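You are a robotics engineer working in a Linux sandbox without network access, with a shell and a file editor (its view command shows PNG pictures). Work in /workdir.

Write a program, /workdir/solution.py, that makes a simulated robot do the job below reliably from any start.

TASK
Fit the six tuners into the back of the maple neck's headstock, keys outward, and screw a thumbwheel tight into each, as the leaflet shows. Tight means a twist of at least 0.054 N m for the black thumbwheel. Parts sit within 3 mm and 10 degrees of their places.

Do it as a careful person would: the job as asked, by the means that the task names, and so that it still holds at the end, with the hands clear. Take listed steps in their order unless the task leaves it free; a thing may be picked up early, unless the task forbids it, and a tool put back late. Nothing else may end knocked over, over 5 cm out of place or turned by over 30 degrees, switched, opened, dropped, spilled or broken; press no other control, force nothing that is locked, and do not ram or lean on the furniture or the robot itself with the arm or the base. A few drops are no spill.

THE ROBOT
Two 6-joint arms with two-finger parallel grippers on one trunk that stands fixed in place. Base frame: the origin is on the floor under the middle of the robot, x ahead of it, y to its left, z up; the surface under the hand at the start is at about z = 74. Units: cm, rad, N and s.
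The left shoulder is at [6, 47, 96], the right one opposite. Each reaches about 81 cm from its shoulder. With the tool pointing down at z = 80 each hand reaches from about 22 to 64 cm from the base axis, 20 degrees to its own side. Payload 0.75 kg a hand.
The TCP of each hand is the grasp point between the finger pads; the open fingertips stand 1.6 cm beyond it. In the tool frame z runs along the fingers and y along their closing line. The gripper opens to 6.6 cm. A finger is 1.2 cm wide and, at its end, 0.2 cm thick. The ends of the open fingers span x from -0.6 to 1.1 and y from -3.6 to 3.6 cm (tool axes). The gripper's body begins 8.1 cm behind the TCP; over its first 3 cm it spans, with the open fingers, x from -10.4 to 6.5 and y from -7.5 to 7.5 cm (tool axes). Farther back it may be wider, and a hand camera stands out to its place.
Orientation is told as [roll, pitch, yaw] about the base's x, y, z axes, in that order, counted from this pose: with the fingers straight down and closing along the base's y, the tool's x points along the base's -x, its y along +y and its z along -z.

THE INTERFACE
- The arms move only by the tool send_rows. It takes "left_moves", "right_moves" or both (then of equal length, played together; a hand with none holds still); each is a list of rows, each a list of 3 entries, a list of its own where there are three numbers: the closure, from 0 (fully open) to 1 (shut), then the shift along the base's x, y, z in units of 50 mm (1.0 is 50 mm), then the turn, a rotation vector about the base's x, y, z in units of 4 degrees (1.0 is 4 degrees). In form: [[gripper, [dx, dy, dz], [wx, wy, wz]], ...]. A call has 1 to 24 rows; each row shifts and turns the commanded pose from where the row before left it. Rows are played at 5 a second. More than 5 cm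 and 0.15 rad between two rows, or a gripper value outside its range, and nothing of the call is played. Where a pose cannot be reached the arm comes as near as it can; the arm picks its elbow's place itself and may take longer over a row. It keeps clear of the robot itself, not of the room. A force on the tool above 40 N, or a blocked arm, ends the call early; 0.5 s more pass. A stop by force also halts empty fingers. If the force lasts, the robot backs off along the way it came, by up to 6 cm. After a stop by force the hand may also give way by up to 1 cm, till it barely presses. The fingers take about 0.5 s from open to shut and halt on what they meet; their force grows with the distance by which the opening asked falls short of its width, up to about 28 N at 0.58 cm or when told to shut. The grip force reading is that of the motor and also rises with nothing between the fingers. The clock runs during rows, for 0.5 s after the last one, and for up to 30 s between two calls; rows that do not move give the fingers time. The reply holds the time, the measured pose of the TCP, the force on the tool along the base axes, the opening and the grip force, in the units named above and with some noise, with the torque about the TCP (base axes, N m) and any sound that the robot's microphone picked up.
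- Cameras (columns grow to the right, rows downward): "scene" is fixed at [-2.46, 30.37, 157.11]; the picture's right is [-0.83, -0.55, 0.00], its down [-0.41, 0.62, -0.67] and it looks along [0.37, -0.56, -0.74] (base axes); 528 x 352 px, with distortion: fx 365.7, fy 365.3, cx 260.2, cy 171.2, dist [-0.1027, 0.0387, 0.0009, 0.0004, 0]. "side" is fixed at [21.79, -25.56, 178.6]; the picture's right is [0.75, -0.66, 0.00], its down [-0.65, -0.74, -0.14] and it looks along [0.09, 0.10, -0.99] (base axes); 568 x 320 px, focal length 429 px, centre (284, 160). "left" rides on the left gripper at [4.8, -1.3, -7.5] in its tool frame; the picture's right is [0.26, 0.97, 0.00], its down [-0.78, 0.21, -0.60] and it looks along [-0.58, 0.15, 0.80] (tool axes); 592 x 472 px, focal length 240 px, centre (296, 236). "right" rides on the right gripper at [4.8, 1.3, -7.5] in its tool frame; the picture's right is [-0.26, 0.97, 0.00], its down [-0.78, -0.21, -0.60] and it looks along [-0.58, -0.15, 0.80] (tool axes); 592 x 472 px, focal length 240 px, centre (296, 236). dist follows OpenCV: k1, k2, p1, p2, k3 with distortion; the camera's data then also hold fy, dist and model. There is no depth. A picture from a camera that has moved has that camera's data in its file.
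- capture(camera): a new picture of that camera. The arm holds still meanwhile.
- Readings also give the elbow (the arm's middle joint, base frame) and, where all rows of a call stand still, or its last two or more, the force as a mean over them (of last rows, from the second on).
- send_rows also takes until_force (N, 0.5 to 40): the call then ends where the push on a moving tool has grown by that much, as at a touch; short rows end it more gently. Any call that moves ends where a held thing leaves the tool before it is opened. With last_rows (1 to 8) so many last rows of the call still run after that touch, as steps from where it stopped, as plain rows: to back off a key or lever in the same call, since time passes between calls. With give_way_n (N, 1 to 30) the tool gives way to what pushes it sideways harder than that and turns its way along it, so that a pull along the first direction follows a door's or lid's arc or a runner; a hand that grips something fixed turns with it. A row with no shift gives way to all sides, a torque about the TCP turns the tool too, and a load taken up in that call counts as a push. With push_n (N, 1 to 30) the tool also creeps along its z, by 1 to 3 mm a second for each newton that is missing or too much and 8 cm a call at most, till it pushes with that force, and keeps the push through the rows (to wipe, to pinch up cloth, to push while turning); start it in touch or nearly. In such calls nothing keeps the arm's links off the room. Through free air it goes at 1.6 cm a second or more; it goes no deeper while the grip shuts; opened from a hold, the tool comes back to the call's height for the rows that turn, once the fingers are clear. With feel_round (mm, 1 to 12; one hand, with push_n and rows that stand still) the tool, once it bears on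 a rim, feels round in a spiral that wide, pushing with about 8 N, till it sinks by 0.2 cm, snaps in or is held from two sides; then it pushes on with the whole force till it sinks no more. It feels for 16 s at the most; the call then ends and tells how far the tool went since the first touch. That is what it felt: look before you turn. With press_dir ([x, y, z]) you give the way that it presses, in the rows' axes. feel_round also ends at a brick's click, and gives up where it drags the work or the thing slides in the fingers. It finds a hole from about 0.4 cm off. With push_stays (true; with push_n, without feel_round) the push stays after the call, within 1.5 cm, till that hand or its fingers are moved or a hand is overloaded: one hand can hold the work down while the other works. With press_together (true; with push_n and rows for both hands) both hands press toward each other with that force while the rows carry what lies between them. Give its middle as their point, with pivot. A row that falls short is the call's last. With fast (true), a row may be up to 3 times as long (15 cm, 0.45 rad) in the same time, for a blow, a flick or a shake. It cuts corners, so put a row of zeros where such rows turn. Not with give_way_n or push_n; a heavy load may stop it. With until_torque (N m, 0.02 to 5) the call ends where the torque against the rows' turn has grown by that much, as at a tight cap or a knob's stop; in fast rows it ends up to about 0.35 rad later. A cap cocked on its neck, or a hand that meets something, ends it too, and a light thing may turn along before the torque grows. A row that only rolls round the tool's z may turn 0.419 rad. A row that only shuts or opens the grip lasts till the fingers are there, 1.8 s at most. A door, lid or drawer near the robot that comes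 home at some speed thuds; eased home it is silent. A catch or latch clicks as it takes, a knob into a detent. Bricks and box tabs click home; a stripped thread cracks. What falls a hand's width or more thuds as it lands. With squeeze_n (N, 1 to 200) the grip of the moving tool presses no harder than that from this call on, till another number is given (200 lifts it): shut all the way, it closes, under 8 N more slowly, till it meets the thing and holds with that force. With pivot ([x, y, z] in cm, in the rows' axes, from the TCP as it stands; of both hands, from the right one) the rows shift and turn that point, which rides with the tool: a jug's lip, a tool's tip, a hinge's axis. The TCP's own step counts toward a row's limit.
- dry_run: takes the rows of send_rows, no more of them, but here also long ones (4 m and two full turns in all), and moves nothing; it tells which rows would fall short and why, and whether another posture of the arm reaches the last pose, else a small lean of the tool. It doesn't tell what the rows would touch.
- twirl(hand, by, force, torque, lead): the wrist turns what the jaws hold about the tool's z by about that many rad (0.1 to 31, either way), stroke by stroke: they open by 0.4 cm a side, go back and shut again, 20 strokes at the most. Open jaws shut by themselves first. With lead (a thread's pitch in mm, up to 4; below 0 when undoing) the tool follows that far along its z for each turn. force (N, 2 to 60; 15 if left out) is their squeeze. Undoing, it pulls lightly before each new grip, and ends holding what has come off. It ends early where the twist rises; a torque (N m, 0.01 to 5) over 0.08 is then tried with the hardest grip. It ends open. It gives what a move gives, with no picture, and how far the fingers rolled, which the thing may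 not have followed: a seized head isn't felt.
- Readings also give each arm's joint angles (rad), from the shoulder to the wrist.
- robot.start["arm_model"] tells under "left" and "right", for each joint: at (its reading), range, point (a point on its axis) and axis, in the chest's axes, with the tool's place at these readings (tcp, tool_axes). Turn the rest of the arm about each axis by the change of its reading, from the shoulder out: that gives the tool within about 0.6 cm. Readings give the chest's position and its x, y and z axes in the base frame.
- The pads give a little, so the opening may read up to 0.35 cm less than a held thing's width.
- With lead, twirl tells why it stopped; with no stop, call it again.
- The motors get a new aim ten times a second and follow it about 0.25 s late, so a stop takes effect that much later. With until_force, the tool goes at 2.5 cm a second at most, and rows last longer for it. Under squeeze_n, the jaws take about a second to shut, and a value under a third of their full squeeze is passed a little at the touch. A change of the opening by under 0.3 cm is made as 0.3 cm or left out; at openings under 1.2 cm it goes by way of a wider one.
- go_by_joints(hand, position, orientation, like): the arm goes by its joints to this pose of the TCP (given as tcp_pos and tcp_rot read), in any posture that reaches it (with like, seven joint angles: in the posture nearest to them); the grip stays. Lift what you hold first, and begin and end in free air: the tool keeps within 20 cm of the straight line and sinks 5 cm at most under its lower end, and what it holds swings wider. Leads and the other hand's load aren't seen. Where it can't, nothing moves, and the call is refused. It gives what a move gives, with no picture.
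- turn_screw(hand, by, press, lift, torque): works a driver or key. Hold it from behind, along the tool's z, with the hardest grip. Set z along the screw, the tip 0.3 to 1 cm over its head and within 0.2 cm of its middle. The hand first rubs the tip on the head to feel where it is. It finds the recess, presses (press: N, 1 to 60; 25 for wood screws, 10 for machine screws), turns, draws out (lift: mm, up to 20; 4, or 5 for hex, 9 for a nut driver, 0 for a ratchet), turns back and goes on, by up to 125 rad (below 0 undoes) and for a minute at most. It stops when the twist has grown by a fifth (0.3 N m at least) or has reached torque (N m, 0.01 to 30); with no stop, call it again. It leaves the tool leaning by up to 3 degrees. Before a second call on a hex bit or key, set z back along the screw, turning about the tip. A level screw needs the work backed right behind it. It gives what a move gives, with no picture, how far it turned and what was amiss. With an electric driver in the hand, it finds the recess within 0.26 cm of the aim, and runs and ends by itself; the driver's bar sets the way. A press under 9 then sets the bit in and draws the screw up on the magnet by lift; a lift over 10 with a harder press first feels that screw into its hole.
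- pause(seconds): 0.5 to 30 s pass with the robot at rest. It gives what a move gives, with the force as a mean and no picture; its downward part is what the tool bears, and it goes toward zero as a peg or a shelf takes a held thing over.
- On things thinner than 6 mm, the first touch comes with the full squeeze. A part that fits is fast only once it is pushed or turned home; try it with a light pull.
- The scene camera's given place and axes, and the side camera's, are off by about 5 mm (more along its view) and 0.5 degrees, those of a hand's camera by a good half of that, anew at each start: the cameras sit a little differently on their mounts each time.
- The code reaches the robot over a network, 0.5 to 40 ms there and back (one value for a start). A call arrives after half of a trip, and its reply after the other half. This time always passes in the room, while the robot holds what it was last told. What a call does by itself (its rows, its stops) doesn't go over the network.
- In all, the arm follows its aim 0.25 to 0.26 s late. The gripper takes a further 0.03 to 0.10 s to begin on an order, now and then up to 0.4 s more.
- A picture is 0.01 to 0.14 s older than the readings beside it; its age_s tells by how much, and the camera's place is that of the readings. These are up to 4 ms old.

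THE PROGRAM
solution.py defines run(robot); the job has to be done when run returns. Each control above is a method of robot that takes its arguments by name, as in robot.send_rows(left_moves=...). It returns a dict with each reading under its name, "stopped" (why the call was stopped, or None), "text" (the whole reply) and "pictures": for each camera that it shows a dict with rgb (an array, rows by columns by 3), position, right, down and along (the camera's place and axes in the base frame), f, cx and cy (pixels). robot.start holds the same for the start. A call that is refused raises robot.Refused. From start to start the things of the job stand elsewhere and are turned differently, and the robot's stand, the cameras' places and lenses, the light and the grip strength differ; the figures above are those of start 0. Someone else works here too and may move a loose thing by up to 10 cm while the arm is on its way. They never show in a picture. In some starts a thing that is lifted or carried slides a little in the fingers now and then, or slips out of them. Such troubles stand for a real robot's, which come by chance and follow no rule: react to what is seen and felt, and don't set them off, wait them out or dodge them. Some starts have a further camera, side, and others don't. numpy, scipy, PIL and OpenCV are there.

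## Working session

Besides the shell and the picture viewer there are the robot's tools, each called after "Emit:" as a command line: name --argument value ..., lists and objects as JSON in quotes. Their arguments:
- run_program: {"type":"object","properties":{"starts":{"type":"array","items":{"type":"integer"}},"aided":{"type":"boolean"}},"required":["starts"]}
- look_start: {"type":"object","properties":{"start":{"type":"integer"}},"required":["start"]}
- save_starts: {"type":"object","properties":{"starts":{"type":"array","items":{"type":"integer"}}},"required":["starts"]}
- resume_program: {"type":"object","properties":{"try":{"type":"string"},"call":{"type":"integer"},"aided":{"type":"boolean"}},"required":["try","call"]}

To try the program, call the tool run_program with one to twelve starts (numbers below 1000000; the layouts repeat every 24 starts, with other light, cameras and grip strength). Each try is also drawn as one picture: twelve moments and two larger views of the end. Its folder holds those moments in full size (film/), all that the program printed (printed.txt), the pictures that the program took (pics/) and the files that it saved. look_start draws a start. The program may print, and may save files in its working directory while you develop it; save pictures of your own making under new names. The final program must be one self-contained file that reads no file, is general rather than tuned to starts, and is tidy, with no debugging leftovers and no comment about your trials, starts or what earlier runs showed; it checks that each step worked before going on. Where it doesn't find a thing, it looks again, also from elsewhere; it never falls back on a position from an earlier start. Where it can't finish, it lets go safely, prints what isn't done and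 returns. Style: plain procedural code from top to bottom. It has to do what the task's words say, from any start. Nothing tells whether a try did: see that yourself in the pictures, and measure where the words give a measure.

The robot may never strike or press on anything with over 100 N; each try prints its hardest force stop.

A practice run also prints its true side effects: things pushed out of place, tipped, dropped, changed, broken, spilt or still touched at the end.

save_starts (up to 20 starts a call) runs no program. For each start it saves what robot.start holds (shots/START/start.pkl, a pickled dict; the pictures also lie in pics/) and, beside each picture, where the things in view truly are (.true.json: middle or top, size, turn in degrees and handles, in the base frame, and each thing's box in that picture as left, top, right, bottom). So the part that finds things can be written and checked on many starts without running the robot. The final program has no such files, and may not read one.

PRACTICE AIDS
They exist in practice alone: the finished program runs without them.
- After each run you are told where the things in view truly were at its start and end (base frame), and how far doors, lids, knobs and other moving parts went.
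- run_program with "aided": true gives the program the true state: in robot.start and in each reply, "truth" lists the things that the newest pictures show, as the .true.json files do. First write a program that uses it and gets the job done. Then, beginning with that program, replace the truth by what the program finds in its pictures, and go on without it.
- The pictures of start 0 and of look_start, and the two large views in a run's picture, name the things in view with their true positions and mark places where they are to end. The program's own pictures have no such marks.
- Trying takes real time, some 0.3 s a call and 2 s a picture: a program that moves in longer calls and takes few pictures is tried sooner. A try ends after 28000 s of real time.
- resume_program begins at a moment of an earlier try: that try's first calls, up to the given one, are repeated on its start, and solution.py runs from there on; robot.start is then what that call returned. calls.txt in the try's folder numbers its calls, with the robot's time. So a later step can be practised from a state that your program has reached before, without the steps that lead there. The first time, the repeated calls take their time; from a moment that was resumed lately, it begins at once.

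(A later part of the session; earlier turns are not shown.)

```bash
cd /workdir; cat src/a_head.py src/b_arm.py
```

```text
"""Fit six tuners into a guitar headstock and screw a thumbwheel tight into each.

The right arm does the work, leaning its hand where the headstock lies beyond its
upright reach. Everything is found with the right hand's camera. Lengths are in cm.
"""
from types import SimpleNamespace

import cv2
import numpy as np
from scipy import ndimage
from scipy.optimize import least_squares
from scipy.spatial.transform import Rotation

UP = np.array([0.0, 0.0, 1.0])
TOOL_DOWN = np.diag([-1.0, 1.0, -1.0])

# The arm: links, joint limits, and how far each soft joint must be led to follow.
ELBOW_OFFSET, UPPER_ARM, FOREARM, HAND = 5.955, 30.0, 30.0, 19.97
REACH = 59.3
JOINT_MIN = np.array([-2.9, -1.7, 0.1, -2.95, 0.12, -2.95])
JOINT_MAX = np.array([2.9, 1.21, 3.0, 2.95, 2.1, 2.95])
JOINT_SAG = np.array([0, -24, -8, 0, 0, 0]) * 1e-3
JOINT_PLAY = np.array([2, 19, 7, 3, 4, 4]) * 1e-3
JOINT_LEVER = np.array([60, 60, 35, 12, 21, 3])

# The hand. Its poses are those of the pinch point, just inside the fingertips.
PINCH = np.array([0.3, 0.0, 1.2])
FULL_OPENING = 6.6
# Sections of a finger in the tool frame: z, least x, greatest x, thickness.
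FINGER = np.array([[1.62, -0.19, 0.79, 0.4], [-0.9, -1.12, 1.3, 1.46], [-3.2, -2.0, 1.95, 2.0],
                   [-4.4, -2.45, 3.0, 2.1], [-6.2, -2.8, 3.0, 2.1]])
# Grids of x, y and z that outline the rest: rail, camera (twice), rear bracket (twice) and motor.
HAND_BODY = (((-2.3, 2.5), np.linspace(-7.5, 7.5, 7), (-8.1,)), ((5.7,), (0.3, 2.3), (-7.4,)),
             ((6.5,), (0.3, 2.3), (-8.5,)), ((-10.4,), (-3, -1, 1, 3), (-9.8,)),
             ((-12,), (-3, -1, 1, 3), (-12.3,)), ((-4, 3.3), (-3, 0, 3), (-10.5, -14, -18)))

# The headstock, in its own frame: x across, y toward the tip, z up from its back.
TABLE_Z = 74.0
FACE_Z = TABLE_Z + 4.6
POST_HOLES = np.array([[2.7 * side, 4.0 * k, 0] for side in (1, -1) for k in (-1, 0, 1)])
PIN_HOLES = POST_HOLES + np.outer(np.sign(POST_HOLES[:, 0]), [0.8, 0, 0]) + [0, 1.05, 0]
ALL_HOLES = np.vstack([POST_HOLES, PIN_HOLES])
HOLE_RADII = np.repeat([0.493, 0.17], 6)

# The blocks that the parts come in: half length and width, and the level of the top.
BLOCKS = (((8.25, 4), TABLE_Z + 3.2), ((6.6, 4), TABLE_Z + 1.6))
KINDS = ["treble", "bass", "wheel"]

# Heights of a thumbwheel's middle over its tuner's seat: the stem entered, and screwed home.
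WHEEL_ENTERED, WHEEL_HOME, PITCH = 1.7, 1.4, 0.1

# Choosing grips: the most lean in degrees, how much wider than a part the fingers open.
MOST_LEAN = 57
TAKE_GAP, RELEASE_GAP, STROKE_GAP = 1.2, 0.7, 1.1
STOPOVER_COST = 3
SQUEEZE = {"treble": 200, "bass": 200, "wheel": 18}

# Views of one place, as swing from the arm's own heading, lean and distance.
CALIBRATION_VIEWS = ((0, 0, 13), (-40, 20, 13), (-42, 45, 14), (0, 45, 14), (45, 45, 14), (40, 15, 14), (0, 25, 20))
CLOSE_VIEWS = ((42, 25, 13), (0, -5, 13), (-42, 25, 13))


# ---------------------------------------------------------------- geometry

def turn(vector):
    return cv2.Rodrigues(np.asarray(vector, float))[0]


def turn_vector(rot):
    return Rotation.from_matrix(rot).as_rotvec()


def about_y(angle):
    return turn([0, angle, 0])


def about_z(angle):
    return turn([0, 0, angle])


def unit(vectors):
    return vectors / np.linalg.norm(vectors, axis=-1, keepdims=True)


def leaning(heading, lean, flipped=False):
    """Tool axes that lean toward a heading (degrees), the camera underneath unless flipped."""
    rot = about_z(np.radians(heading)) @ about_y(-np.radians(lean)) @ TOOL_DOWN
    return rot @ about_z(np.pi) if flipped else rot


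def finger_sections(opening):
    """The corners of both fingers, section by section, about the pinch point."""
    return np.array([[[[x, side * (opening / 2 + y), z] for x, y in ((a, 0), (a, thick), (b, thick), (b, 0))]
                      for z, a, b, thick in FINGER] for side in (-1, 1)]) - PINCH


def hand_points():
    """Points on the shut hand about the pinch point, and which way along y each goes as it opens."""
    sections = finger_sections(0)
    rings = [sections[:, k] + share * (sections[:, k + 1] - sections[:, k])
             for k, count in enumerate((6, 3, 1, 1)) for share in np.arange(count) / count]
    fingers = np.concatenate(rings, 1)
    body = np.array([[x, y, z] for xs, ys, zs in HAND_BODY for x in xs for y in ys for z in zs]) - PINCH
    return np.vstack([*fingers, body]), np.repeat([-1, 1, 0], [fingers.shape[1]] * 2 + [len(body)])


HAND_POINTS, HAND_SIDES = hand_points()


# ---------------------------------------------------------------- the arm

def forward(arm, q):
    """The pinch point, the tool axes and the Jacobian at these joint angles."""
    rot, point = np.eye(3), arm.shoulder
    axes, points = [], []
    links = ([0, 0, 0], [ELBOW_OFFSET, 0, UPPER_ARM], [0, 0, FOREARM], [0, 0, 0], [0, 0, HAND], PINCH)
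    for angle, axis, link in zip(q, (2, 1, 1, 2, 1, 2), links):
        axes.append(rot[:, axis])
        points.append(point)
        rot = rot @ (about_z(angle) if axis == 2 else about_y(angle))
        point = point + rot @ link
    return point, rot, np.vstack([np.cross(axes, point - np.array(points)).T, np.transpose(axes)])


def inverse(arm, point, rot):
    """The elbow-up joint angles for one pose or many, and the distance from shoulder to wrist."""
    wrist = point - rot @ (PINCH + HAND * UP) - arm.shoulder
    span, upper = np.linalg.norm(wrist, axis=-1), np.hypot(ELBOW_OFFSET, UPPER_ARM)
    crook = np.arctan2(ELBOW_OFFSET, UPPER_ARM)
    bend = np.arccos(np.clip((span ** 2 - upper ** 2 - FOREARM ** 2) / (2 * upper * FOREARM), -1, 1))
    rise = np.arctan2(FOREARM * np.sin(bend), upper + FOREARM * np.cos(bend))
    swing, pitch = np.arctan2(wrist[..., 1], wrist[..., 0]), np.arccos(wrist[..., 2] / span) - rise + bend
    forearm = Rotation.from_euler("ZY", np.stack([swing, pitch], -1).reshape(-1, 2)).as_matrix()
    m = np.swapaxes(forearm.reshape(rot.shape), -1, -2) @ rot
    q = [swing, pitch - bend - crook, bend + crook, np.arctan2(m[..., 1, 2], m[..., 0, 2]),
         np.arccos(np.clip(m[..., 2, 2], -1, 1)), np.arctan2(m[..., 2, 1], -m[..., 2, 0])]
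    return np.stack(q, -1), span


def joints_for(arm, point, rot):
    """The joint readings at which the hand truly has this pose."""
    return inverse(arm, point, rot)[0] - arm.joint_error


def room(arm, point, rot):
    """Roughly how many cm a pose lies within the arm's reach and its joints' limits."""
    q, span = inverse(arm, point, rot)
    q = q - arm.joint_error
    return np.minimum(REACH - span, (np.minimum(q - JOINT_MIN, JOINT_MAX - q) * [20, 25, 20, 10, 10, 10]).min(-1))


def note_reading(arm, reading):
    rot = Rotation.from_euler("xyz", reading["right_tcp_rot"]).as_matrix() @ TOOL_DOWN
    arm.reading = reading
    arm.q = inverse(arm, reading["right_tcp_pos"] + rot @ PINCH, rot)[0]
    arm.point, arm.rot, arm.jacobian = forward(arm, arm.q + arm.joint_error)
    arm.opening = reading["right_gripper_width"]


def tcp_pose(arm, q):
    point, rot, _ = forward(arm, q)
    return point - rot @ PINCH, rot


def set_aim(arm, q):
    """Move through free air so that the robot's commanded pose is exactly known."""
    arm.aim = q + JOINT_SAG
    position, rot = tcp_pose(arm, arm.aim)
    orientation = Rotation.from_matrix(rot @ TOOL_DOWN).as_euler("xyz")
    note_reading(arm, arm.robot.go_by_joints(
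        hand="right", position=position.tolist(), orientation=orientation.tolist(),
        like=np.insert(arm.aim, 2, 0).tolist()))
    arm.aim_known = True


def play(arm, aims, opening=None, **options):
    """Send joint aims as rows, with one opening or one for each. False if the robot stopped."""
    if opening is None:
        opening = arm.asked_opening
    position, rot = tcp_pose(arm, arm.aim)
    rows = []
    for aim, width in zip(aims, np.broadcast_to(opening, len(aims))):
        next_position, next_rot = tcp_pose(arm, aim)
        shift, spin = next_position - position, turn_vector(next_rot @ rot.T)
        count = int(max(np.linalg.norm(shift) / 4.9, np.linalg.norm(spin) / 0.147)) + 1
        row = [float(1 - width / FULL_OPENING), (shift / count / 5).tolist(),
               (spin / count / np.radians(4)).tolist()]
        rows += [row] * count
        position, rot = next_position, next_rot
    arm.aim, arm.asked_opening = np.array(aims[-1]), width
    for first in range(0, len(rows), 24):
        note_reading(arm, arm.robot.send_rows(right_moves=rows[first:first + 24], **options))
        if arm.reading["stopped"] or "commanded pose" in arm.reading["text"]:
            arm.aim, arm.aim_known = arm.q, False
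            return False
    return True


def led(arm, path):
    """Aims that lead each joint along a path by its friction, and then ease the shoulder."""
    aims, last, lead = [], arm.q, arm.aim - arm.q
    for q in path:
        moving = np.clip(np.abs(q - last) / 0.003, 0, 1)
        arm.way = np.where(moving > 0.5, np.sign(q - last), arm.way)
        lead = lead + moving * (JOINT_SAG + JOINT_PLAY * np.sign(q - last) - lead)
        aims.append(q + lead)
        last = q
    eased = aims[-1].copy()
    eased[1] = last[1] + JOINT_SAG[1]
    return aims + [aims[-1], eased]


def straight(arm, point, rot, step):
    spin = turn_vector(rot @ arm.rot.T)
    count = int(max(np.linalg.norm(point - arm.point) / step, np.linalg.norm(spin) / 0.12)) + 1
    return [joints_for(arm, arm.point + share * (point - arm.point), turn(share * spin) @ arm.rot)
            for share in np.arange(1, count + 1) / count]


def glide(arm, point, rot=None, step=1.0, opening=None):
    """A short straight move."""
    return play(arm, led(arm, straight(arm, point, arm.rot if rot is None else rot, step)), opening)


def travel(arm, point, rot, opening=None):
    """Go to a pose by way of the free air above the parts."""
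    floor = FACE_Z + (3.8 if arm.held is None else 7)
    if not arm.aim_known:
        if arm.point[2] < FACE_Z + 7:
            glide(arm, np.r_[arm.point[:2], FACE_Z + 8], step=2)
        set_aim(arm, arm.q)
    begin, end = (np.r_[p[:2], max(p[2], floor)] for p in (arm.point, point))
    path = straight(arm, begin, arm.rot, 1.5) if begin[2] > arm.point[2] else []
    widths = [arm.asked_opening] * len(path)
    first, last = joints_for(arm, begin, arm.rot), joints_for(arm, end, rot)
    count = int(np.max(np.abs(last - first) / [0.07, 0.08, 0.14, 0.2, 0.13, 0.2])) + 2
    for share in np.arange(1, count + 1) / count:
        q = first + share * (last - first)
        here, axes, _ = forward(arm, q + arm.joint_error)
        dip = max(floor - here[2], FACE_Z + 3 - here[2] - (HAND_POINTS @ axes[2]).min(), 0)
        path.append(q - [0, dip / 45 * (share < 1), 0, 0, 0, 0])
    count = int(np.ceil((end[2] - point[2]) / 1.5))
    path += [joints_for(arm, end + (point - end) * (k + 1) / count, rot) for k in range(count)]
    aims = led(arm, path)
    return play(arm, aims, widths + [opening or arm.asked_opening] * (len(aims) - len(widths)))


def nudge(arm, point, rot, rows=1):
    """A fine step. The shoulder has the most friction, so it rests and the others do the work."""
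    weight = np.array([1, 1, 1, 3, 3, 3])
    jacobian = arm.jacobian * weight[:, None] * [1, 0, 1, 1, 1, 1]
    error = np.r_[point - arm.point, turn_vector(rot @ arm.rot.T)] * weight
    step = 0.9 * np.linalg.solve(jacobian.T @ jacobian + 0.3 * np.eye(6), jacobian.T @ error)
    way = np.sign(step) * (np.abs(step) * JOINT_LEVER > 0.02)
    lead, edge = arm.aim - arm.q, JOINT_SAG + JOINT_PLAY * way
    crossed = lead + 1.5 * JOINT_PLAY * way
    lead = np.where((way == arm.way) | (way == 0), lead, np.where((crossed - edge) * way > 0, edge, crossed))
    lead[1] = JOINT_SAG[1]
    arm.way = np.where(way == 0, arm.way, way)
    aims = [arm.q + lead + step * np.abs(way) * (k + 1) / rows for k in range(rows)]
    return play(arm, aims + aims[-1:])


def settle(arm, point, rot, across=0.08, upright=0.15, tries=6):
    """Nudge until the hand is within these distances of a place."""
    for _ in range(tries):
        error = point - arm.point
        if np.linalg.norm(error[:2]) < across and abs(error[2]) < upright:
            break
        if abs(error[2]) > 1.2:
            glide(arm, point, rot)
        else:
            nudge(arm, point, rot)


def grip(arm, opening, **options):
    return play(arm, [arm.aim] * 2, opening, **options)


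def take_arm(robot):
    """Park the left hand out of the way and take charge of the right arm."""
    start = robot.start
    shoulder = np.add(start["arm_model"]["right"]["point"][1], np.round(start["chest position"], 1))
    arm = SimpleNamespace(robot=robot, shoulder=shoulder, joint_error=np.zeros(6), way=np.zeros(6),
                          asked_opening=FULL_OPENING, aim_known=False, held=None)
    note_reading(arm, start)
    arm.aim = arm.q
    picture = start["pictures"]["right"]
    arm.given_mount = ((picture["position"] - arm.point) @ arm.rot, arm.rot.T @ camera_axes(picture))
    arm.mount = arm.given_mount
    shift = (np.array([28, 30, 108]) - start["left_tcp_pos"]) / 5
    count = int(np.linalg.norm(shift) / 0.9) + 1
    robot.send_rows(left_moves=[[0, (shift / count).tolist(), [0, 0, 0]]] * count)
    return arm
```

```bash
cd /workdir; cat src/c_cam.py src/d_parts.py
```

```text
# ---------------------------------------------------------------- the hand's camera

def camera_axes(picture):
    axes = np.transpose([picture["right"], picture["down"], picture["along"]])
    return Rotation.from_matrix(axes).as_matrix()


def place_view(arm, view):
    """Work out where the camera was, and which pixels the fingers leave free."""
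    view.point, view.rot, _ = forward(arm, view.q + arm.joint_error)
    view.position, view.axes = view.point + view.rot @ arm.mount[0], view.rot @ arm.mount[1]
    free = np.zeros(view.rgb.shape[:2], np.uint8)
    free[:360] = 1
    sections = finger_sections(view.opening)
    for piece in np.concatenate([sections[:, :-1], sections[:, 1:]], 2).reshape(-1, 8, 3):
        pixels = project(view, view.point + piece @ view.rot.T)
        cv2.fillConvexPoly(free, cv2.convexHull(np.int32(pixels.round())), 0)
    view.free = np.float32(cv2.erode(free, np.ones((5, 5), np.uint8), borderValue=0))


def snap(arm):
    picture = arm.robot.capture(camera="right")["pictures"]["right"]
    rot = camera_axes(picture) @ arm.given_mount[1].T
    rgb = cv2.GaussianBlur(picture["rgb"].astype(np.float32), (0, 0), 0.6)
    view = SimpleNamespace(
        rgb=rgb, tone=np.log(rgb + 25), corners=None, focal=picture["f"], opening=arm.opening,
        centre=np.array([picture["cx"], picture["cy"]]) - 0.5,
        q=inverse(arm, picture["position"] - rot @ arm.given_mount[0], rot)[0])
    place_view(arm, view)
    return view


def project(view, points):
    local = (points - view.position) @ view.axes
    return local[..., :2] / np.maximum(local[..., 2:], 0.1) * view.focal + view.centre


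def on_level(view, pixels, z):
    """Where the rays through pixels meet the level z."""
    flat = (np.asarray(pixels) - view.centre) / view.focal
    rays = np.concatenate([flat, np.ones(flat.shape[:-1] + (1,))], -1) @ view.axes.T
    return view.position + rays * (z - view.position[2]) / np.minimum(rays[..., 2:], -1e-3)


def sample(image, pixels):
    """The image's values at pixels, interpolated."""
    flat = np.float32(pixels).reshape(-1, pixels.shape[-2], 2)
    values = cv2.remap(image, flat, None, cv2.INTER_LINEAR, borderMode=cv2.BORDER_REPLICATE)
    return values.reshape(pixels.shape[:-1] + image.shape[2:])


def bearing(arm, point):
    return np.degrees(np.arctan2(*(point - arm.shoulder)[1::-1]))


def viewing_pose(arm, target, distance, heading, lean):
    """The least leaning pose in reach that shows a target in the picture's free upper half."""
    for more in range(0, 80, 4):
        rot = leaning(heading, min(lean + more, 48))
        ray = rot @ arm.mount[1] @ unit(np.array([0, -0.45, 1]))
        point = target - rot @ arm.mount[0] - ray * (distance + max(lean + more - 48, 0) / 2)
        point = point + ray * max(FACE_Z + 3.8 - point[2], 0) / ray[2]
        if room(arm, point, rot) > 0:
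            break
    return point, rot


def look_at(arm, target, distance, swing=0, lean=-5):
    """Take a picture of a place, from a heading that differs by swing from the arm's own."""
    travel(arm, *viewing_pose(arm, target, distance, bearing(arm, target) + swing, lean), FULL_OPENING)
    return snap(arm)


def finger_edges(opening):
    """Points on the fingers' outlines in the tool frame, and the edges' directions there."""
    near = np.array([0.768, opening / 2 + 0.009, 1.612]) - PINCH
    far = np.array([-0.173, opening / 2 + 0.009, 1.623]) - PINCH
    outer = near + [0, 0.38, 0]
    edges = ((far, near, 8), (far + [-1.274, 0.36, -3.5], far, 16), (outer, outer + [0.51, 1.06, -2.5], 16))
    points, ways = [], []
    for side in (-1, 1):
        for a, b, count in edges:
            points.append((a + (b - a) * np.linspace(0.12, 0.88, count)[:, None]) * [1, side, 1])
            ways.append(np.tile((b - a) * [side, 1, side], (count, 1)))
    return np.vstack(points), np.vstack(ways)


def rising_edges(gray, pixels, normals, reach):
    """How far along each normal the steepest step from dark to light lies, and its strength."""
    steps = np.arange(-reach - 1.5, reach + 1.51, 0.25)
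    values = sample(gray, pixels[:, None] + steps[:, None] * normals[:, None])
    slope = ndimage.gaussian_filter1d(values, 2, axis=1, order=1)
    rows, best = np.arange(len(pixels)), slope[:, 6:-6].argmax(1) + 6
    a, b, c = (slope[rows, best + k] for k in (-1, 0, 1))
    offset = steps[best] + 0.25 * np.clip(0.5 * (a - c) / np.minimum(a - 2 * b + c, -1e-6), -1, 1)
    return offset, b / (values[rows, best] + 10)


def calibrate_mount(arm, views):
    """Find where the camera truly sits from the outlines of the fingers."""
    mount, axes = arm.mount
    for reach in (14, 8, 4, 2, 2):
        seen = []
        for view in views:
            eye = SimpleNamespace(position=mount, axes=axes, focal=view.focal, centre=view.centre)
            points, ways = finger_edges(view.opening)
            pixels = project(eye, points)
            normals = unit(project(eye, points + 0.01 * ways) - pixels)[:, ::-1] * [1, -1]
            offset, strength = rising_edges(view.rgb.mean(2), pixels, normals, reach)
            good = strength > 0.012
            seen.append((points[good], (pixels + offset[:, None] * normals)[good], normals[good]))
        points, pixels, normals = (np.vstack(part) for part in zip(*seen))

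        def misfit(position):
            eye.position = position
            return np.r_[((project(eye, points) - pixels) * normals).sum(1), position - arm.given_mount[0]]

        mount = least_squares(misfit, mount, loss="soft_l1", f_scale=0.4).x
    arm.mount = arm.finger_mount = (mount, axes)


# ---------------------------------------------------------------- the headstock

def hole_rims(view):
    """The rims of the dark round holes in light wood, as rings of pixels."""
    red = np.ascontiguousarray(view.rgb[..., 0])
    around = cv2.morphologyEx(red, cv2.MORPH_CLOSE, np.ones((45, 45), np.uint8))
    angles = np.linspace(0, 2 * np.pi, 24, endpoint=False)
    circle, steps = np.c_[np.cos(angles), np.sin(angles)], np.arange(-2.5, 3.6, 0.25)
    rims = []
    for share in (0.45, 0.6, 0.72):
        count, labels, stats, middles = cv2.connectedComponentsWithStats(np.uint8(red < share * around))
        for k in range(1, count):
            x, y, w, h, area = stats[k]
            if not 4 <= area <= 2500 or min(x, y, red.shape[1] - x - w, red.shape[0] - y - h) < 3:
                continue
            if any(np.linalg.norm(middles[k] - rim.mean(0)) < 3 + 0.3 * area ** 0.5 for rim in rims):
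                continue
            spread = np.cov(np.nonzero(labels[y:y + h, x:x + w].T == k)) + np.eye(2) / 12
            variance, axes = np.linalg.eigh(spread)
            radii = 2 * np.sqrt(variance)
            if area < 0.85 * np.pi * radii.prod() or radii[0] < 0.25 * radii[1]:
                continue
            ring, normals = middles[k] + (circle * radii) @ axes.T, unit((circle / radii) @ axes.T)
            colours = sample(view.rgb, ring[:, None] + steps[:, None] * normals[:, None])
            r, g, b = colours[:, -1].T
            if np.mean((r > 1.15 * g) & (r > 1.5 * b)) < 0.9:
                continue
            rim = []
            for pixel, normal, values in zip(ring, normals, colours[..., 0]):
                half = (values.min() + values[-3:].mean()) / 2
                dark = np.nonzero(values < half)[0]
                if len(dark) and dark[-1] < len(steps) - 1:
                    j = dark[-1]
                    rim.append(pixel + normal * np.interp(half, values[j:j + 2], steps[j:j + 2]))
            if len(rim) > 20:
                rims.append(np.array(rim))
    return rims


def circle_through(points):
    """Middle and radius of the level circle nearest to points."""
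    flat = points[:, :2]
    a, b, c = np.linalg.lstsq(np.c_[2 * flat, np.ones(len(flat))], (flat ** 2).sum(1), rcond=None)[0]
    return np.array([a, b, np.sqrt(max(c + a * a + b * b, 0))])


def camera_over_headstock(view):
    """The camera's pose in the headstock's frame, from its pattern of holes; None if not seen."""
    rims = hole_rims(view)
    if len(rims) < 7:
        return None
    circles = np.array([circle_through(on_level(view, rim, FACE_Z)) for rim in rims])
    alike = np.abs(circles[:, 2:] / HOLE_RADII - 1) < 0.4
    guesses = []
    for yaw in np.radians(np.arange(-24, 25, 6)):
        pattern = (ALL_HOLES @ about_z(yaw).T)[:, :2]
        for k, j in zip(*np.nonzero(alike[:, :6])):
            origin = circles[k, :2] - pattern[j]
            gaps = np.linalg.norm(circles[:, None, :2] - origin - pattern, axis=2) + 9 * ~alike
            guesses.append((np.minimum(gaps.min(0), 1).sum(), yaw, origin, gaps))
    if not guesses:
        return None
    _, yaw, origin, gaps = min(guesses, key=lambda guess: guess[0])
    pairs = [(rims[gaps[:, j].argmin()], j) for j in range(12) if gaps[:, j].min() < 1]
    if len(pairs) < 7 or sum(j < 6 for _, j in pairs) < 5:
        return None
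    position, axes = (view.position - np.r_[origin, FACE_Z]) @ about_z(yaw), about_z(-yaw) @ view.axes
    eye = SimpleNamespace(focal=view.focal, centre=view.centre)

    def misfit(change):
        eye.position, eye.axes = position + change[:3], turn(change[3:]) @ axes
        return np.ravel([(circle_through(on_level(eye, rim, 0)) - np.r_[ALL_HOLES[j, :2], HOLE_RADII[j]])
                         * [1, 1, 0.3] * view.focal / np.linalg.norm(ALL_HOLES[j] - position) for rim, j in pairs])

    fit = least_squares(misfit, np.zeros(6), loss="soft_l1", f_scale=0.2)
    return (eye.position, eye.axes) if np.std(misfit(fit.x)) < 0.25 else None
def calibrate(arm, sightings):
    """Fit the joints' errors and the camera's tilt so that all sightings of the headstock agree.

    Returns the headstock's pose.
    """
    mount, axes = arm.finger_mount

    def misfit(x):
        errors = [x[:6] / 0.05, x[6:9] / 0.005, x[9:12] / 0.03, x[14:] / 0.01]
        for view, (position, rot) in sightings:
            point, tool, _ = forward(arm, view.q + x[:6])
            tool = tool @ turn(x[6:9])
            seen = np.r_[x[12:14], FACE_Z] + about_z(x[14]) @ position
            errors += [(point + tool @ (mount + x[9:12]) - seen) / 0.05,
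                       turn_vector(tool @ axes @ (about_z(x[14]) @ rot).T) / 0.003]
        return np.concatenate(errors)

    view, (position, _) = sightings[0]
    guess = np.r_[np.zeros(12), (view.position - position)[:2], 0]
    x = least_squares(misfit, guess, loss="soft_l1", f_scale=2).x
    arm.joint_error = x[:6]
    arm.mount = (turn(x[6:9]) @ (mount + x[9:12]), turn(x[6:9]) @ axes)
    note_reading(arm, arm.reading)
    return SimpleNamespace(point=np.r_[x[12:14], FACE_Z], rot=about_z(x[14]))


# ---------------------------------------------------------------- the parts' shapes

def cone(*rings, middle=(0, 0)):
    """Corner points of a round piece along z, from pairs of radius and height."""
    angles = np.linspace(0, 2 * np.pi, 24, endpoint=False)
    return np.vstack([np.c_[middle[0] + r * np.cos(angles), middle[1] + r * np.sin(angles), np.full(24, z)]
                      for r, z in rings])


def rounded_box(low, high, radius):
    ways = np.array([way for way in np.ndindex(5, 5, 5) if way != (2, 2, 2)]) - 2.0
    ways = ways[(ways != 0).all(1) | (np.abs(ways).max(1) == 2)]
    corners = [np.where(ways + tie > 0, np.subtract(high, radius), np.add(low, radius))
               for tie in np.array(list(np.ndindex(2, 2, 2))) - 0.5]
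    return np.unique(np.vstack([corner + radius * unit(ways) for corner in corners]), axis=0)


def tuner_pieces(side):
    """Key, drum, gear box, collar, shaft, bushing, post and pin. The origin is the middle of the
    face that rests on the wood; z points to the dome, and y to the key on the treble side."""
    pieces = [rounded_box([-1.84, 2.3, 0.13], [-0.02, 3.9, 0.83], 0.32),
              cone((0.94, 0), (0.94, 1.02), (0.37, 1.4)),
              rounded_box([-1.32, -0.72, 0], [-0.6, 1.45, 0.92], 0.1),
              cone((0.37, 1.45), (0.37, 1.7), middle=(-0.93, 0.48))[:, [0, 2, 1]],
              cone((0.19, 1.7), (0.19, 2.3), middle=(-0.93, 0.48))[:, [0, 2, 1]],
              cone((0.47, 0), (0.47, -0.87)),
              cone((0.26, 0), (0.26, -2.55)),
              cone((0.12, 0), (0.12, -0.37), middle=(-1.03, 0.82))]
    return [piece * [1, side, 1] for piece in pieces]


PIECES = {"treble": tuner_pieces(1), "bass": tuner_pieces(-1),
          "wheel": [cone((0.93, 0.14), (0.93, 0.75), (0.85, 0.8)), cone((0.19, 0.14), (0.19, -0.8))]}
# The directions of their own that point upward when parts lie loose.
TUNER_RESTS = [(0.987, 0.163, 0), (0.92, 0.115, 0.39), (-0.965, -0.26, 0), (-0.93, -0.28, 0.25),
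               (0.07, -0.13, -0.99), (0.5, 0.045, -0.865), (-0.49, -0.21, -0.84), (0.35, 0.935, 0),
               (0, -0.63, 0.78)]
RESTS = {"treble": TUNER_RESTS, "bass": TUNER_RESTS, "wheel": [(0, 0, 1), (1, 0, 0), (0.76, 0, 0.65), (0, 0, -1)]}
STOPOVER_RESTS = {"treble": TUNER_RESTS[0:3:2], "bass": TUNER_RESTS[0:3:2], "wheel": RESTS["wheel"][1:3]}


def new_part(kind, point, rot, sunk=False, score=0.0):
    """A part at a pose; a sunk one has its post or stem hidden in a hole."""
    return SimpleNamespace(kind=kind, point=np.array(point, float), rot=rot, sunk=sunk, score=score)


def shown_pieces(part):
    return PIECES[part.kind][:(1 if part.kind == "wheel" else 5) if part.sunk else None]


def middle_of(part):
    return part.point + part.rot @ [0, 0, 0.45]


def resting(kind, up, level):
    """A part that lies on a level with this direction of its own upward."""
    up = unit(np.multiply(up, [1, -1 if kind == "bass" else 1, 1.0]))
    rot = Rotation.align_vectors([UP], [up])[0].as_matrix()
    return new_part(kind, [0, 0, level - (np.vstack(PIECES[kind]) @ up).min()], rot)


def across(along):
    """Two axes square to a direction, and that direction, as columns."""
    along = unit(along)
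    right = unit(np.cross(along, np.eye(3)[np.abs(along).argmin()]))
    return np.transpose([right, np.cross(along, right), along])


def outline(pieces, eye, spacing):
    """Points on the outline of convex pieces as seen from an eye, and their outward normals."""
    axes = across(-eye)

    def flat(points):
        local = (points - eye) @ axes
        return local[:, :2] / local[:, 2:] * np.linalg.norm(eye)

    hulls, points, normals, owners = [], [], [], []
    for k, piece in enumerate(pieces):
        corners = piece[cv2.convexHull(np.float32(flat(piece)), returnPoints=False)[:, 0]]
        corners = np.vstack([corners, corners[:1]])
        hulls.append(flat(corners))
        lengths = np.r_[0, np.cumsum(np.linalg.norm(np.diff(hulls[k], axis=0), axis=1))]
        marks = np.arange(spacing / 2, lengths[-1], spacing)
        edge = np.searchsorted(lengths, marks) - 1
        ways = corners[edge + 1] - corners[edge]
        points.append(corners[edge] + ways * ((marks - lengths[edge]) / np.diff(lengths)[edge])[:, None])
        normals.append(unit(np.cross(ways, points[k] - eye)))
        owners += [k] * len(marks)
    points, normals, owners = np.vstack(points), np.vstack(normals), np.array(owners)
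    beside, free = flat(points + 0.12 * normals), np.ones(len(points), bool)
    for k, hull in enumerate(hulls):
        ways, gaps = np.diff(hull, axis=0), beside[:, None] - hull[:-1]
        free &= (owners == k) | (ways[:, 0] * gaps[..., 1] < ways[:, 1] * gaps[..., 0]).any(1)
    return points[free], normals[free]
```

```bash
cd /workdir; cat src/e_find.py src/f_plan.py
```

```text
# ---------------------------------------------------------------- finding parts in pictures

EYES = Rotation.random(400, random_state=0).apply(UP)
OUTLINES = {}


def rough_outlines(part):
    """Outlines of 48 points each, as seen from all of the directions in EYES."""
    if (part.kind, part.sunk) not in OUTLINES:
        rings = [np.hstack(outline(shown_pieces(part), 20 * eye, 0.08)) for eye in EYES]
        OUTLINES[part.kind, part.sunk] = np.array(
            [ring[np.linspace(0, len(ring) - 1, 48).astype(int)] for ring in rings])
    return OUTLINES[part.kind, part.sunk]


def sees(view, points):
    near = np.linalg.norm(points - view.position, axis=-1) < 36
    return near & (sample(view.free, project(view, points)) > 0.9)


def edge_patch(view, middle):
    """For 16 directions, where near a place an edge has a calm background beyond it; 10 px a cm."""
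    axes = across(middle - view.position)
    grid = np.dstack(np.meshgrid(*2 * [np.arange(-140, 140) / 20 + 0.025]))
    pixels = project(view, middle + grid @ axes[:, :2].T)
    tone = cv2.resize(sample(view.tone, pixels), (140, 140), interpolation=cv2.INTER_AREA)
    free = sample(view.free, pixels[::2, ::2]) > 0.9
    dx, dy = cv2.Sobel(tone, -1, 1, 0) / 8, cv2.Sobel(tone, -1, 0, 1) / 8
    xx, xy, yy = (dx * dx).sum(2), (dx * dy).sum(2), (dy * dy).sum(2)
    busy = cv2.blur(np.sqrt(xx + yy), (3, 3))
    maps = []
    for angle in np.arange(16) * np.pi / 8:
        c, s = float(np.cos(angle)), float(np.sin(angle))
        square = np.maximum(c * c * xx + 2 * c * s * xy + s * s * yy, 0)
        beyond = cv2.warpAffine(busy, np.array([[1, 0, -3.5 * c], [0, 1, -3.5 * s]]), (140, 140), borderValue=1)
        edge = np.sqrt(square) / (np.sqrt(square) + 0.07 + 1.5 * beyond) * (square / (xx + yy + 1e-9)) ** 4
        edge = cv2.GaussianBlur(cv2.dilate(edge * free, np.ones((3, 3), np.uint8)), (0, 0), 0.8)
        maps.append(np.where(free, edge, 0.25))
    return axes, np.float32(maps)


def search(views, spot, guesses, span):
    """Slide and turn each guess about a spot to where it fits roughly best; the best come first."""
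    steps = np.arange(-span, span + 0.01, 0.25)
    shifts = np.array([[x, y, 0] for x in steps for y in steps])
    patches = [(view, *edge_patch(view, spot)) for view in views]
    found = []
    for guess in guesses:
        round_part = guess.kind == "wheel" and abs(guess.rot[2, 2]) > 0.99
        rots = np.array([about_z(yaw) @ guess.rot for yaw in np.radians(np.arange(1 if round_part else 36) * 10)])
        origins = np.c_[spot[:2] - (rots @ [0, 0, 0.45])[:, :2], np.full(len(rots), guess.point[2])]
        score = 0
        for view, axes, maps in patches:
            rings = rough_outlines(guess)[((view.position - spot) @ rots @ EYES.T).argmax(1)]
            local = (rings[..., :3] @ rots.transpose(0, 2, 1) + origins[:, None] - view.position) @ axes
            normals = rings[..., 3:] @ rots.transpose(0, 2, 1) @ axes
            pixels = local[..., :2] / local[..., 2:] * np.linalg.norm(spot - view.position) * 10 + 69.5
            way = np.round(np.arctan2(normals[..., 1], normals[..., 0]) * 8 / np.pi) % 16
            index = (way * 140 * 140 + pixels.round() @ [1, 140]).astype(np.int32)
            moves = ((shifts @ axes[:, :2] * 10).round() @ [1, 140]).astype(np.int32)
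            score = score + maps.take(index[..., None] + moves, mode="clip").mean(1) / len(views)
        k, j = np.unravel_index(score.argmax(), score.shape)
        found.append(new_part(guess.kind, origins[k] + shifts[j], rots[k], guess.sunk, score[k, j]))
    return sorted(found, key=lambda part: -part.score)


def nearest_edges(view, points, normals, reach):
    """How far along each normal a likely outline lies within reach, how likely it is, and if it shows."""
    slant = np.linalg.norm(project(view, points + 0.01 * normals) - project(view, points), axis=1) / 0.01 + 1e-3
    count = int(reach * np.median(slant) / 0.5) + 2
    steps = np.arange(-count - 4, count + 10) * 0.5 / slant[:, None]
    line = project(view, points[:, None] + steps[..., None] * normals[:, None])
    steep = 2 * np.linalg.norm(ndimage.gaussian_filter1d(sample(view.tone, line), 1, axis=1, order=1), axis=2)
    beyond = np.roll(ndimage.uniform_filter1d(steep, 5, axis=1), -7, axis=1)
    likely = steep / (steep + 0.04 + 1.5 * beyond) * (steep == ndimage.maximum_filter1d(steep, 5, axis=1))
    near = (likely * np.exp(-(steps / (reach + 0.5 / slant[:, None])) ** 2))[:, 4:-9]
    rows, best = np.arange(len(points)), near.argmax(1) + 4
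    a, b, c = (steep[rows, best + k] for k in (-1, 0, 1))
    offset = steps[rows, best] + np.clip(0.5 * (a - c) / np.minimum(a - 2 * b + c, -1e-6), -1, 1) * 0.5 / slant
    return offset, likely[rows, best], (sample(view.free, line[:, count + 2:count + 9:3]) > 0.9).all(1)


def fit_part(part, views, slack=(0.5, 0.5, 0.2, 0.1, 0.1, 0.2), axes=np.eye(3)):
    """Move a part till its outline lies on the views' edges.

    Slack is how far it may shift along and turn about the axes. The score is the share
    of the outline that edges bear out, less something for the slack used.
    """
    point, rot, change = part.point, part.rot, np.zeros(6)
    hold = (0.15 / np.array(slack)) ** 2
    for reach in (0.35, 0.25, 0.18, 0.12, 0.1):
        rows, offsets, weights = [], [], []
        for view in views:
            points, normals = outline(shown_pieces(part), (view.position - point) @ rot,
                                      0.1 if part.kind == "wheel" else 0.14)
            points, normals = points @ rot.T, normals @ rot.T
            offset, likely, shows = nearest_edges(view, point + points, normals, reach)
            rows.append(np.c_[normals @ axes, np.cross(points, normals) @ axes][shows])
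            offsets.append(offset[shows])
            weights.append(np.clip((likely[shows] - 0.2) / 0.35, 0, 1))
        rows, offsets, weights = np.vstack(rows), np.concatenate(offsets), np.concatenate(weights)
        step = np.zeros(6)
        for _ in range(4):
            weight = weights / (1 + ((offsets - rows @ step) / (0.5 * reach)) ** 2) ** 2
            step = np.linalg.solve(rows.T * weight @ rows + np.diag(hold), rows.T * weight @ offsets - hold * change)
        point, rot, change = point + axes @ step[:3], turn(axes @ step[3:]) @ rot, change + step
    score = (weights * np.exp(-((offsets - rows @ step) / 0.1) ** 2)).sum() / max(len(weights), 20)
    return new_part(part.kind, point, rot, part.sunk, score - 0.02 * np.linalg.norm(change / slack))


def cornerness(view):
    if view.corners is None:
        gray = view.tone.mean(2)
        dx, dy = cv2.Sobel(gray, -1, 1, 0) / 8, cv2.Sobel(gray, -1, 0, 1) / 8
        a, b, c = (cv2.GaussianBlur(product, (0, 0), 4) for product in (dx * dx, dx * dy, dy * dy))
        view.corners = np.sqrt(np.maximum((a + c) / 2 - np.hypot((a - c) / 2, b), 0))
    return view.corners


def mean_over(views, images, points):
    """The mean of the views' images at points, and the number of views that see each."""
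    seen = np.array([sees(view, points) for view in views])
    values = np.array([sample(image, project(view, points)) for view, image in zip(views, images)])
    return (values * seen).sum(0) / np.maximum(seen.sum(0), 1), seen.sum(0)


def busy_spots(views, points):
    """Those of a grid of points at which all views show fine detail, and how much."""
    mean, count = mean_over(views, [np.log(cornerness(view) + 0.005) for view in views], points)
    detail = ndimage.gaussian_filter(np.exp(mean) * (count > 1), 1.5)
    peaks = (detail == ndimage.maximum_filter(detail, 7)) & (detail > 0.018)
    return list(zip(points[peaks], detail[peaks]))


def woodiness(view):
    """1 where a pixel has the warm colour of wood, -1 where it has the mat's green, else nearly 0."""
    red, green, blue = np.log(view.rgb + 8).transpose(2, 0, 1)
    mat = (green - red > 0.15) & (view.free > 0)
    wood = red - blue > 0.5 + (np.median((red - blue)[mat]) if mat.any() else 0)
    return np.float32(np.where(wood, 1, np.where(mat, -1, -0.3)))


# ---------------------------------------------------------------- the bench

def prism(middle, top, half=(0, 0), yaw=0.0, radius=0.0):
    """An upright obstacle: a rectangle, widened by a radius, up to a height."""
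    return np.array([middle[0], middle[1], yaw, half[0], half[1], radius, top])


def beside(prisms, points):
    """The level distances from points (..., 3) to the prisms' sides, as (..., prisms)."""
    x, y, yaw, half_x, half_y, radius, _ = np.float32(prisms).T
    dx, dy = points[..., :1] - x, points[..., 1:2] - y
    u = np.abs(dx * np.cos(yaw) + dy * np.sin(yaw)) - half_x
    v = np.abs(dy * np.cos(yaw) - dx * np.sin(yaw)) - half_y
    return np.hypot(np.maximum(u, 0), np.maximum(v, 0)) + np.minimum(np.maximum(u, v), 0) - radius


def bench_grid(head, z):
    x, y = np.meshgrid(np.arange(-29.5, 11, 0.25), np.arange(-58, 21, 0.25), indexing="ij")
    return np.dstack([x + head.point[0], y + head.point[1], np.full(x.shape, z)])


def fixed_prisms(head):
    """The table, the headstock, the neck in its cradle, the leaflet and the next bench's tools."""
    yaw = turn_vector(head.rot)[2]
    return [prism(head.point + head.rot @ [x, y, 0], top, half, yaw) for x, y, top, half in (
        (0, 0, TABLE_Z, (99, 99)), (0, 0.8, FACE_Z, (4.4, 8.8)), (0, -34, FACE_Z + 0.3, (4.5, 26)),
        (34, 0, 105, (20, 60)), (0, 39, FACE_Z + 1.5, (60, 20)))]


def match_block(points, votes, half):
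    """The place and yaw at which a rectangle matches a grid of votes best."""
    cells = np.dstack(np.meshgrid(*2 * [np.arange(-11, 11.1, 0.25)], indexing="ij"))
    options = []
    for yaw in np.radians(np.arange(0, 180, 2)):
        gap = beside([prism((0, 0), 0, half, yaw)], cells)[..., 0]
        pattern = np.clip(-gap / 0.2, -1, 1) * np.clip(2 - np.abs(gap) * 1.5, 0.2 * (gap < 0), 1)
        match = cv2.filter2D(np.float32(votes), -1, pattern / np.abs(pattern).sum(), borderType=cv2.BORDER_CONSTANT)
        middle = points.reshape(-1, 3)[match.argmax()]
        options.append((match.max(), prism(middle, middle[2], half, yaw)))
    return max(options, key=lambda option: option[0])


def find_blocks(views, head):
    """The two wooden blocks that the parts came in, as prisms."""
    images, options = [woodiness(view) for view in views], []
    grids = [bench_grid(head, top) for _, top in BLOCKS]
    votes = [mean_over(views, images, points)[0] for points in grids]
    for order in ((0, 1), (1, 0)):
        total, blocks = 0, []
        for k in order:
            free = beside(blocks + fixed_prisms(head)[1:], grids[k]).min(-1) > 0.5
            match, block = match_block(grids[k], votes[k] * free, BLOCKS[k][0])
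            total, blocks = total + match, blocks + [block] * int(match > 0.3)
        options.append((total, blocks))
    return max(options, key=lambda option: option[0])[1]


def guesses_on(level, kinds):
    """The ways in which parts can lie on a level, or stand in a hole there."""
    guesses = [resting(kind, up, level) for kind in kinds for up in RESTS[kind]]
    if level > TABLE_Z:
        guesses += [new_part(kind, [0, 0, level], np.eye(3), sunk=True) for kind in kinds]
    return guesses


def belief(part):
    """A fit's score, weighed: chrome outlines score lower, and wheels mostly stand upright."""
    return part.score + (0.12 if part.kind != "wheel" else 0.04 * (part.rot[2, 2] > 0.95))


def identify(views, spot, guesses, span=1.25):
    """The guess that the views bear out best near a spot."""
    views = sorted((view for view in views if sees(view, spot[None])[0]),
                   key=lambda view: np.linalg.norm(view.position - spot))[:4]
    if len(views) < 2:
        return new_part("wheel", spot, np.eye(3))
    rough = search(views, spot, guesses, span)
    tried = [part for part in rough if part.kind == "wheel"][:5] + [part for part in rough if part.kind != "wheel"][:5]
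    return max((fit_part(part, views) for part in tried if part.score > 0.25), key=belief, default=rough[0])


def part_prisms(part):
    prisms = []
    for piece in shown_pieces(part):
        points = part.point + piece @ part.rot.T
        middle, size, angle = cv2.minAreaRect(np.float32(points[:, :2]))
        radius = min(size) * (0.2 if len(piece) > 100 else 0.45)
        prisms.append(prism(middle, points[:, 2].max(), np.divide(size, 2) - radius, np.radians(angle), radius))
    return prisms


def overlap(part, other):
    middles = np.array([part.point + part.rot @ piece.mean(0) for piece in shown_pieces(part)[:2]])
    return beside(part_prisms(other), middles).min() < 0.35


def find_parts(views, bench):
    """The tuners and thumbwheels, not yet known, that the views show on the mat, the blocks and the headstock."""
    fixed, known, found = fixed_prisms(bench.head), bench.loose + fitted_parts(bench), []
    taken = fixed[2:] + [one for part in known for one in part_prisms(part)]
    for support in fixed[:2] + bench.blocks:
        for spot, detail in busy_spots(views, bench_grid(bench.head, support[-1] + 1)):
            level = level_under(bench, spot, 0.5 if support[-1] > TABLE_Z else 0.2)
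            if level == support[-1] and beside([support], spot) < 0.5 and beside(taken, spot).min() > 0.3:
                found.append(identify(views, spot, guesses_on(level, KINDS if detail > 0.05 else ["wheel"])))
    parts = []
    for part in sorted(found, key=belief, reverse=True):
        if belief(part) > 0.56 and not any(overlap(part, other) for other in parts + known):
            parts.append(part)
    return parts


def level_under(bench, point, margin=0):
    """The top of what a part would rest on there."""
    supports = np.array(fixed_prisms(bench.head)[:2] + bench.blocks)
    return supports[beside(supports, point) < margin, -1].max()


def fitted_parts(bench):
    return [part for part in bench.tuners + bench.wheels if part is not None]


def obstacles(bench, *but):
    parts = [part for part in bench.loose + fitted_parts(bench) if not any(part is other for other in but)]
    return np.array(fixed_prisms(bench.head) + bench.blocks + [one for part in parts for one in part_prisms(part)])


# ---------------------------------------------------------------- choosing grips

def grip_options(kind):
    """Ways to hold a part, as (middle of the fingertips, approach, closing line, width, cost)."""
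    options = []
    for degrees in range(-135, 181, 5):
        s, c = np.sin(np.radians(degrees)), np.cos(np.radians(degrees))
        if kind == "wheel":
            height = min(0.47 - 0.55 * c + 0.2 * s * c, 0.62 - 0.47 * s if degrees > 100 else 1)
            options += [([-0.45 * s, 0, height], [-s, 0, -c], [0, 1, 0], 1.8, 0)] * (degrees >= 0)
            continue
        height = 0.18 + 0.47 * abs(s) + 0.4 * max(-c, 0)
        if abs(degrees) <= 65:
            options.append(([-0.19, 0.15 - 0.6 * s, height], [0, -s, -c], [1, 0, 0], 2.24, 0))
        if abs(degrees) <= 135:
            options.append(([-0.3 - 0.55 * s, 1.48, height], [-s, 0, -c], [0, 1, 0], 4.8, 1.5))
        for skew in (0, 10, 20) if 20 <= degrees <= 135 else ():
            rot = about_z(-np.radians(skew))
            options.append((rot @ [0.47 * abs(c) - 0.42, 0, height], rot @ [-s, 0, -c], rot[:, 1], 1.85, 1))
        if abs(degrees) <= 120 and degrees % 10 == 0:
            options.append(([-0.93 - 0.4 * s, 3.1 - 0.4 * c, 0.48], [-s, -c, 0], [0, 0, 1], 0.68, 0.7))
    return options


def all_grips(kind):
    """The hand's poses in a part's frame, with the camera on either side."""
    mirror = np.array([1, -1 if kind == "bass" else 1, 1])
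    grips = []
    for tips, approach, closing, width, cost in grip_options(kind):
        z = mirror * approach
        for y in (mirror * closing, -mirror * closing):
            grips.append(SimpleNamespace(point=mirror * tips - 0.4 * z, rot=np.transpose([np.cross(y, z), y, z]),
                                         width=width, cost=cost))
    return grips


GRIPS = {kind: all_grips(kind) for kind in KINDS}


def hand_at(part, hold):
    return part.point + part.rot @ hold.point, part.rot @ hold.rot


def pose_costs(arm, prisms, points, rots, openings):
    """How awkward each pose of the hand is: by lean, reach and clearance. Infinite where it won't do."""
    costs = np.full(len(points), np.inf)
    tried = np.nonzero((rots[:, 2, 2] < -np.cos(np.radians(MOST_LEAN))) & (np.abs(rots[:, 2, 1]) < 0.45))[0]
    if len(tried):
        spare = np.minimum(*(room(arm, points[tried] + rise * UP, rots[tried]) for rise in (0, 6)))
        tried, spare = tried[spare > 0], spare[spare > 0]
        costs[tried] = 2 * np.exp(-spare / 1.2) + 1.5 * (1 + rots[tried, 2, 2])
    if len(tried):
        wrist = inverse(arm, points[tried], rots[tried])[0][:, [3, 5]]
        costs[tried] += 0.15 * (wrist ** 2).sum(1) + 2 * np.maximum(rots[tried, 2, 0], 0)
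    padding = np.float32(0.1 + 0.035 * np.linalg.norm(HAND_POINTS, axis=1))
    for first in range(0, len(tried), 200):
        some = tried[first:first + 200]
        hand = HAND_POINTS + (openings[some, None] / 2 * HAND_SIDES)[..., None] * [0, 1, 0]
        hand = np.float32(points[some, None] + hand @ rots[some].transpose(0, 2, 1))
        near = prisms[beside(prisms, points[some]).min(0) < 18]
        above = hand[..., 2:] - np.float32(near[:, -1])
        aside = beside(near, hand)
        gaps = np.hypot(np.maximum(aside, 0), np.maximum(above, 0)) + np.minimum(np.maximum(aside, above), 0)
        gaps = (gaps - padding[:, None]).min(1)
        costs[some] += np.where(gaps.min(1) > -0.15, 1.5 * np.exp(-np.maximum(gaps, -1) / 0.3).sum(1), np.inf)
    return costs


def hold_costs(arm, prisms, parts, holds, gap):
    """The costs of the hand at each part (rows) in each grip (columns), open by a gap."""
    rots = np.array([part.rot for part in parts])[:, None]
    points = np.array([part.point for part in parts])[:, None] + (rots @ np.array([hold.point for hold in holds])[..., None])[..., 0]
    rots = rots @ np.array([hold.rot for hold in holds])
    openings = np.tile([hold.width + gap for hold in holds], len(parts))
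    return pose_costs(arm, prisms, points.reshape(-1, 3), rots.reshape(-1, 3, 3), openings).reshape(len(parts), -1)


def alike(part):
    """The poses in which a part fills the same room."""
    return [new_part(part.kind, part.point, part.rot @ about_z(angle), part.sunk)
            for angle in np.radians(np.arange(0, 360, 10) if part.kind == "wheel" else [0])]


def free_spots(bench, prisms):
    """Five roomy places on the mat, not far from the headstock."""
    points = bench_grid(bench.head, TABLE_Z)[24::6, 40:-60:6].reshape(-1, 3)
    points = points[points[:, 0] < bench.head.point[0]]
    worth = np.minimum(beside(prisms[1:], points).min(1), 6) - 0.05 * np.linalg.norm(points - bench.head.point, axis=1)
    spots = []
    for _ in range(5):
        spots.append(points[worth.argmax()])
        worth[np.linalg.norm(points - spots[-1], axis=1) < 5] = -99
    return spots


def stopovers(bench, kind, prisms):
    """Poses on free patches of the mat, where a part can be laid down and taken anew."""
    poses = []
    for spot in free_spots(bench, prisms):
        for up in STOPOVER_RESTS[kind]:
            lying = resting(kind, up, TABLE_Z)
            shape = np.vstack(PIECES[kind]) @ lying.rot.T
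            for rot in (about_z(yaw) for yaw in np.radians(np.arange(0, 360, 15))):
                point = lying.point + (spot - rot @ (shape.min(0) + shape.max(0)) / 2) * [1, 1, 0]
                if beside(prisms[1:], point + shape[::9] @ rot.T).min() > 0.8:
                    poses.append(new_part(kind, point, rot @ lying.rot))
    return poses


def choose(arm, bench, kind, prisms, holds, so_far, goals):
    """The grip and the pose to take a part to next: a goal or, where that is too awkward, a stopover.

    Returns the grip's index and the pose, or None.
    """
    costs = hold_costs(arm, prisms, goals, holds, RELEASE_GAP) + so_far
    targets = list(goals)
    stops = stopovers(bench, kind, prisms) if costs.min() > STOPOVER_COST + 4 else []
    if stops:
        finish = hold_costs(arm, prisms, goals, GRIPS[kind], RELEASE_GAP).min(0) + [hold.cost for hold in GRIPS[kind]]
        ending = [hold for hold, cost in zip(GRIPS[kind], finish) if np.isfinite(cost)]
        usable = np.nonzero(np.isfinite(so_far))[0]
        if ending and len(usable):
            retake = (hold_costs(arm, prisms, stops, ending, TAKE_GAP) + finish[np.isfinite(finish)]).min(1)
            more = np.full((len(stops), len(holds)), np.inf)
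            more[:, usable] = hold_costs(arm, prisms, stops, [holds[k] for k in usable], RELEASE_GAP)
            costs, targets = np.vstack([costs, more + so_far + retake[:, None] + STOPOVER_COST]), targets + stops
    row, column = np.unravel_index(costs.argmin(), costs.shape)
    return (column, targets[row], costs.min()) if np.isfinite(costs.min()) else None


def plan_take(arm, bench, part, goals):
    """The part's pose (one of those alike) and the grip in which to take it; None if there is none."""
    prisms, poses, holds = obstacles(bench, part), alike(part), GRIPS[part.kind]
    costs = hold_costs(arm, prisms, poses, holds, TAKE_GAP) + [hold.cost for hold in holds]
    choice = choose(arm, bench, part.kind, prisms, holds, costs.min(0), goals)
    return choice and (poses[costs[:, choice[0]].argmin()], holds[choice[0]], choice[1], choice[2])


def tuner_seat(bench, hole):
    seat = new_part(KINDS[hole // 3], bench.head.point + bench.head.rot @ POST_HOLES[hole],
                    bench.head.rot @ about_z(-np.pi / 2), sunk=True)
    seat.hole = hole
    return seat


def wheel_seats(bench, hole):
    """The poses of a thumbwheel just entered in a tuner."""
    seats = alike(new_part("wheel", [*bench.tuners[hole].point[:2], FACE_Z + WHEEL_ENTERED], np.eye(3), sunk=True))
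    for seat in seats:
        seat.hole = hole
    return seats
```

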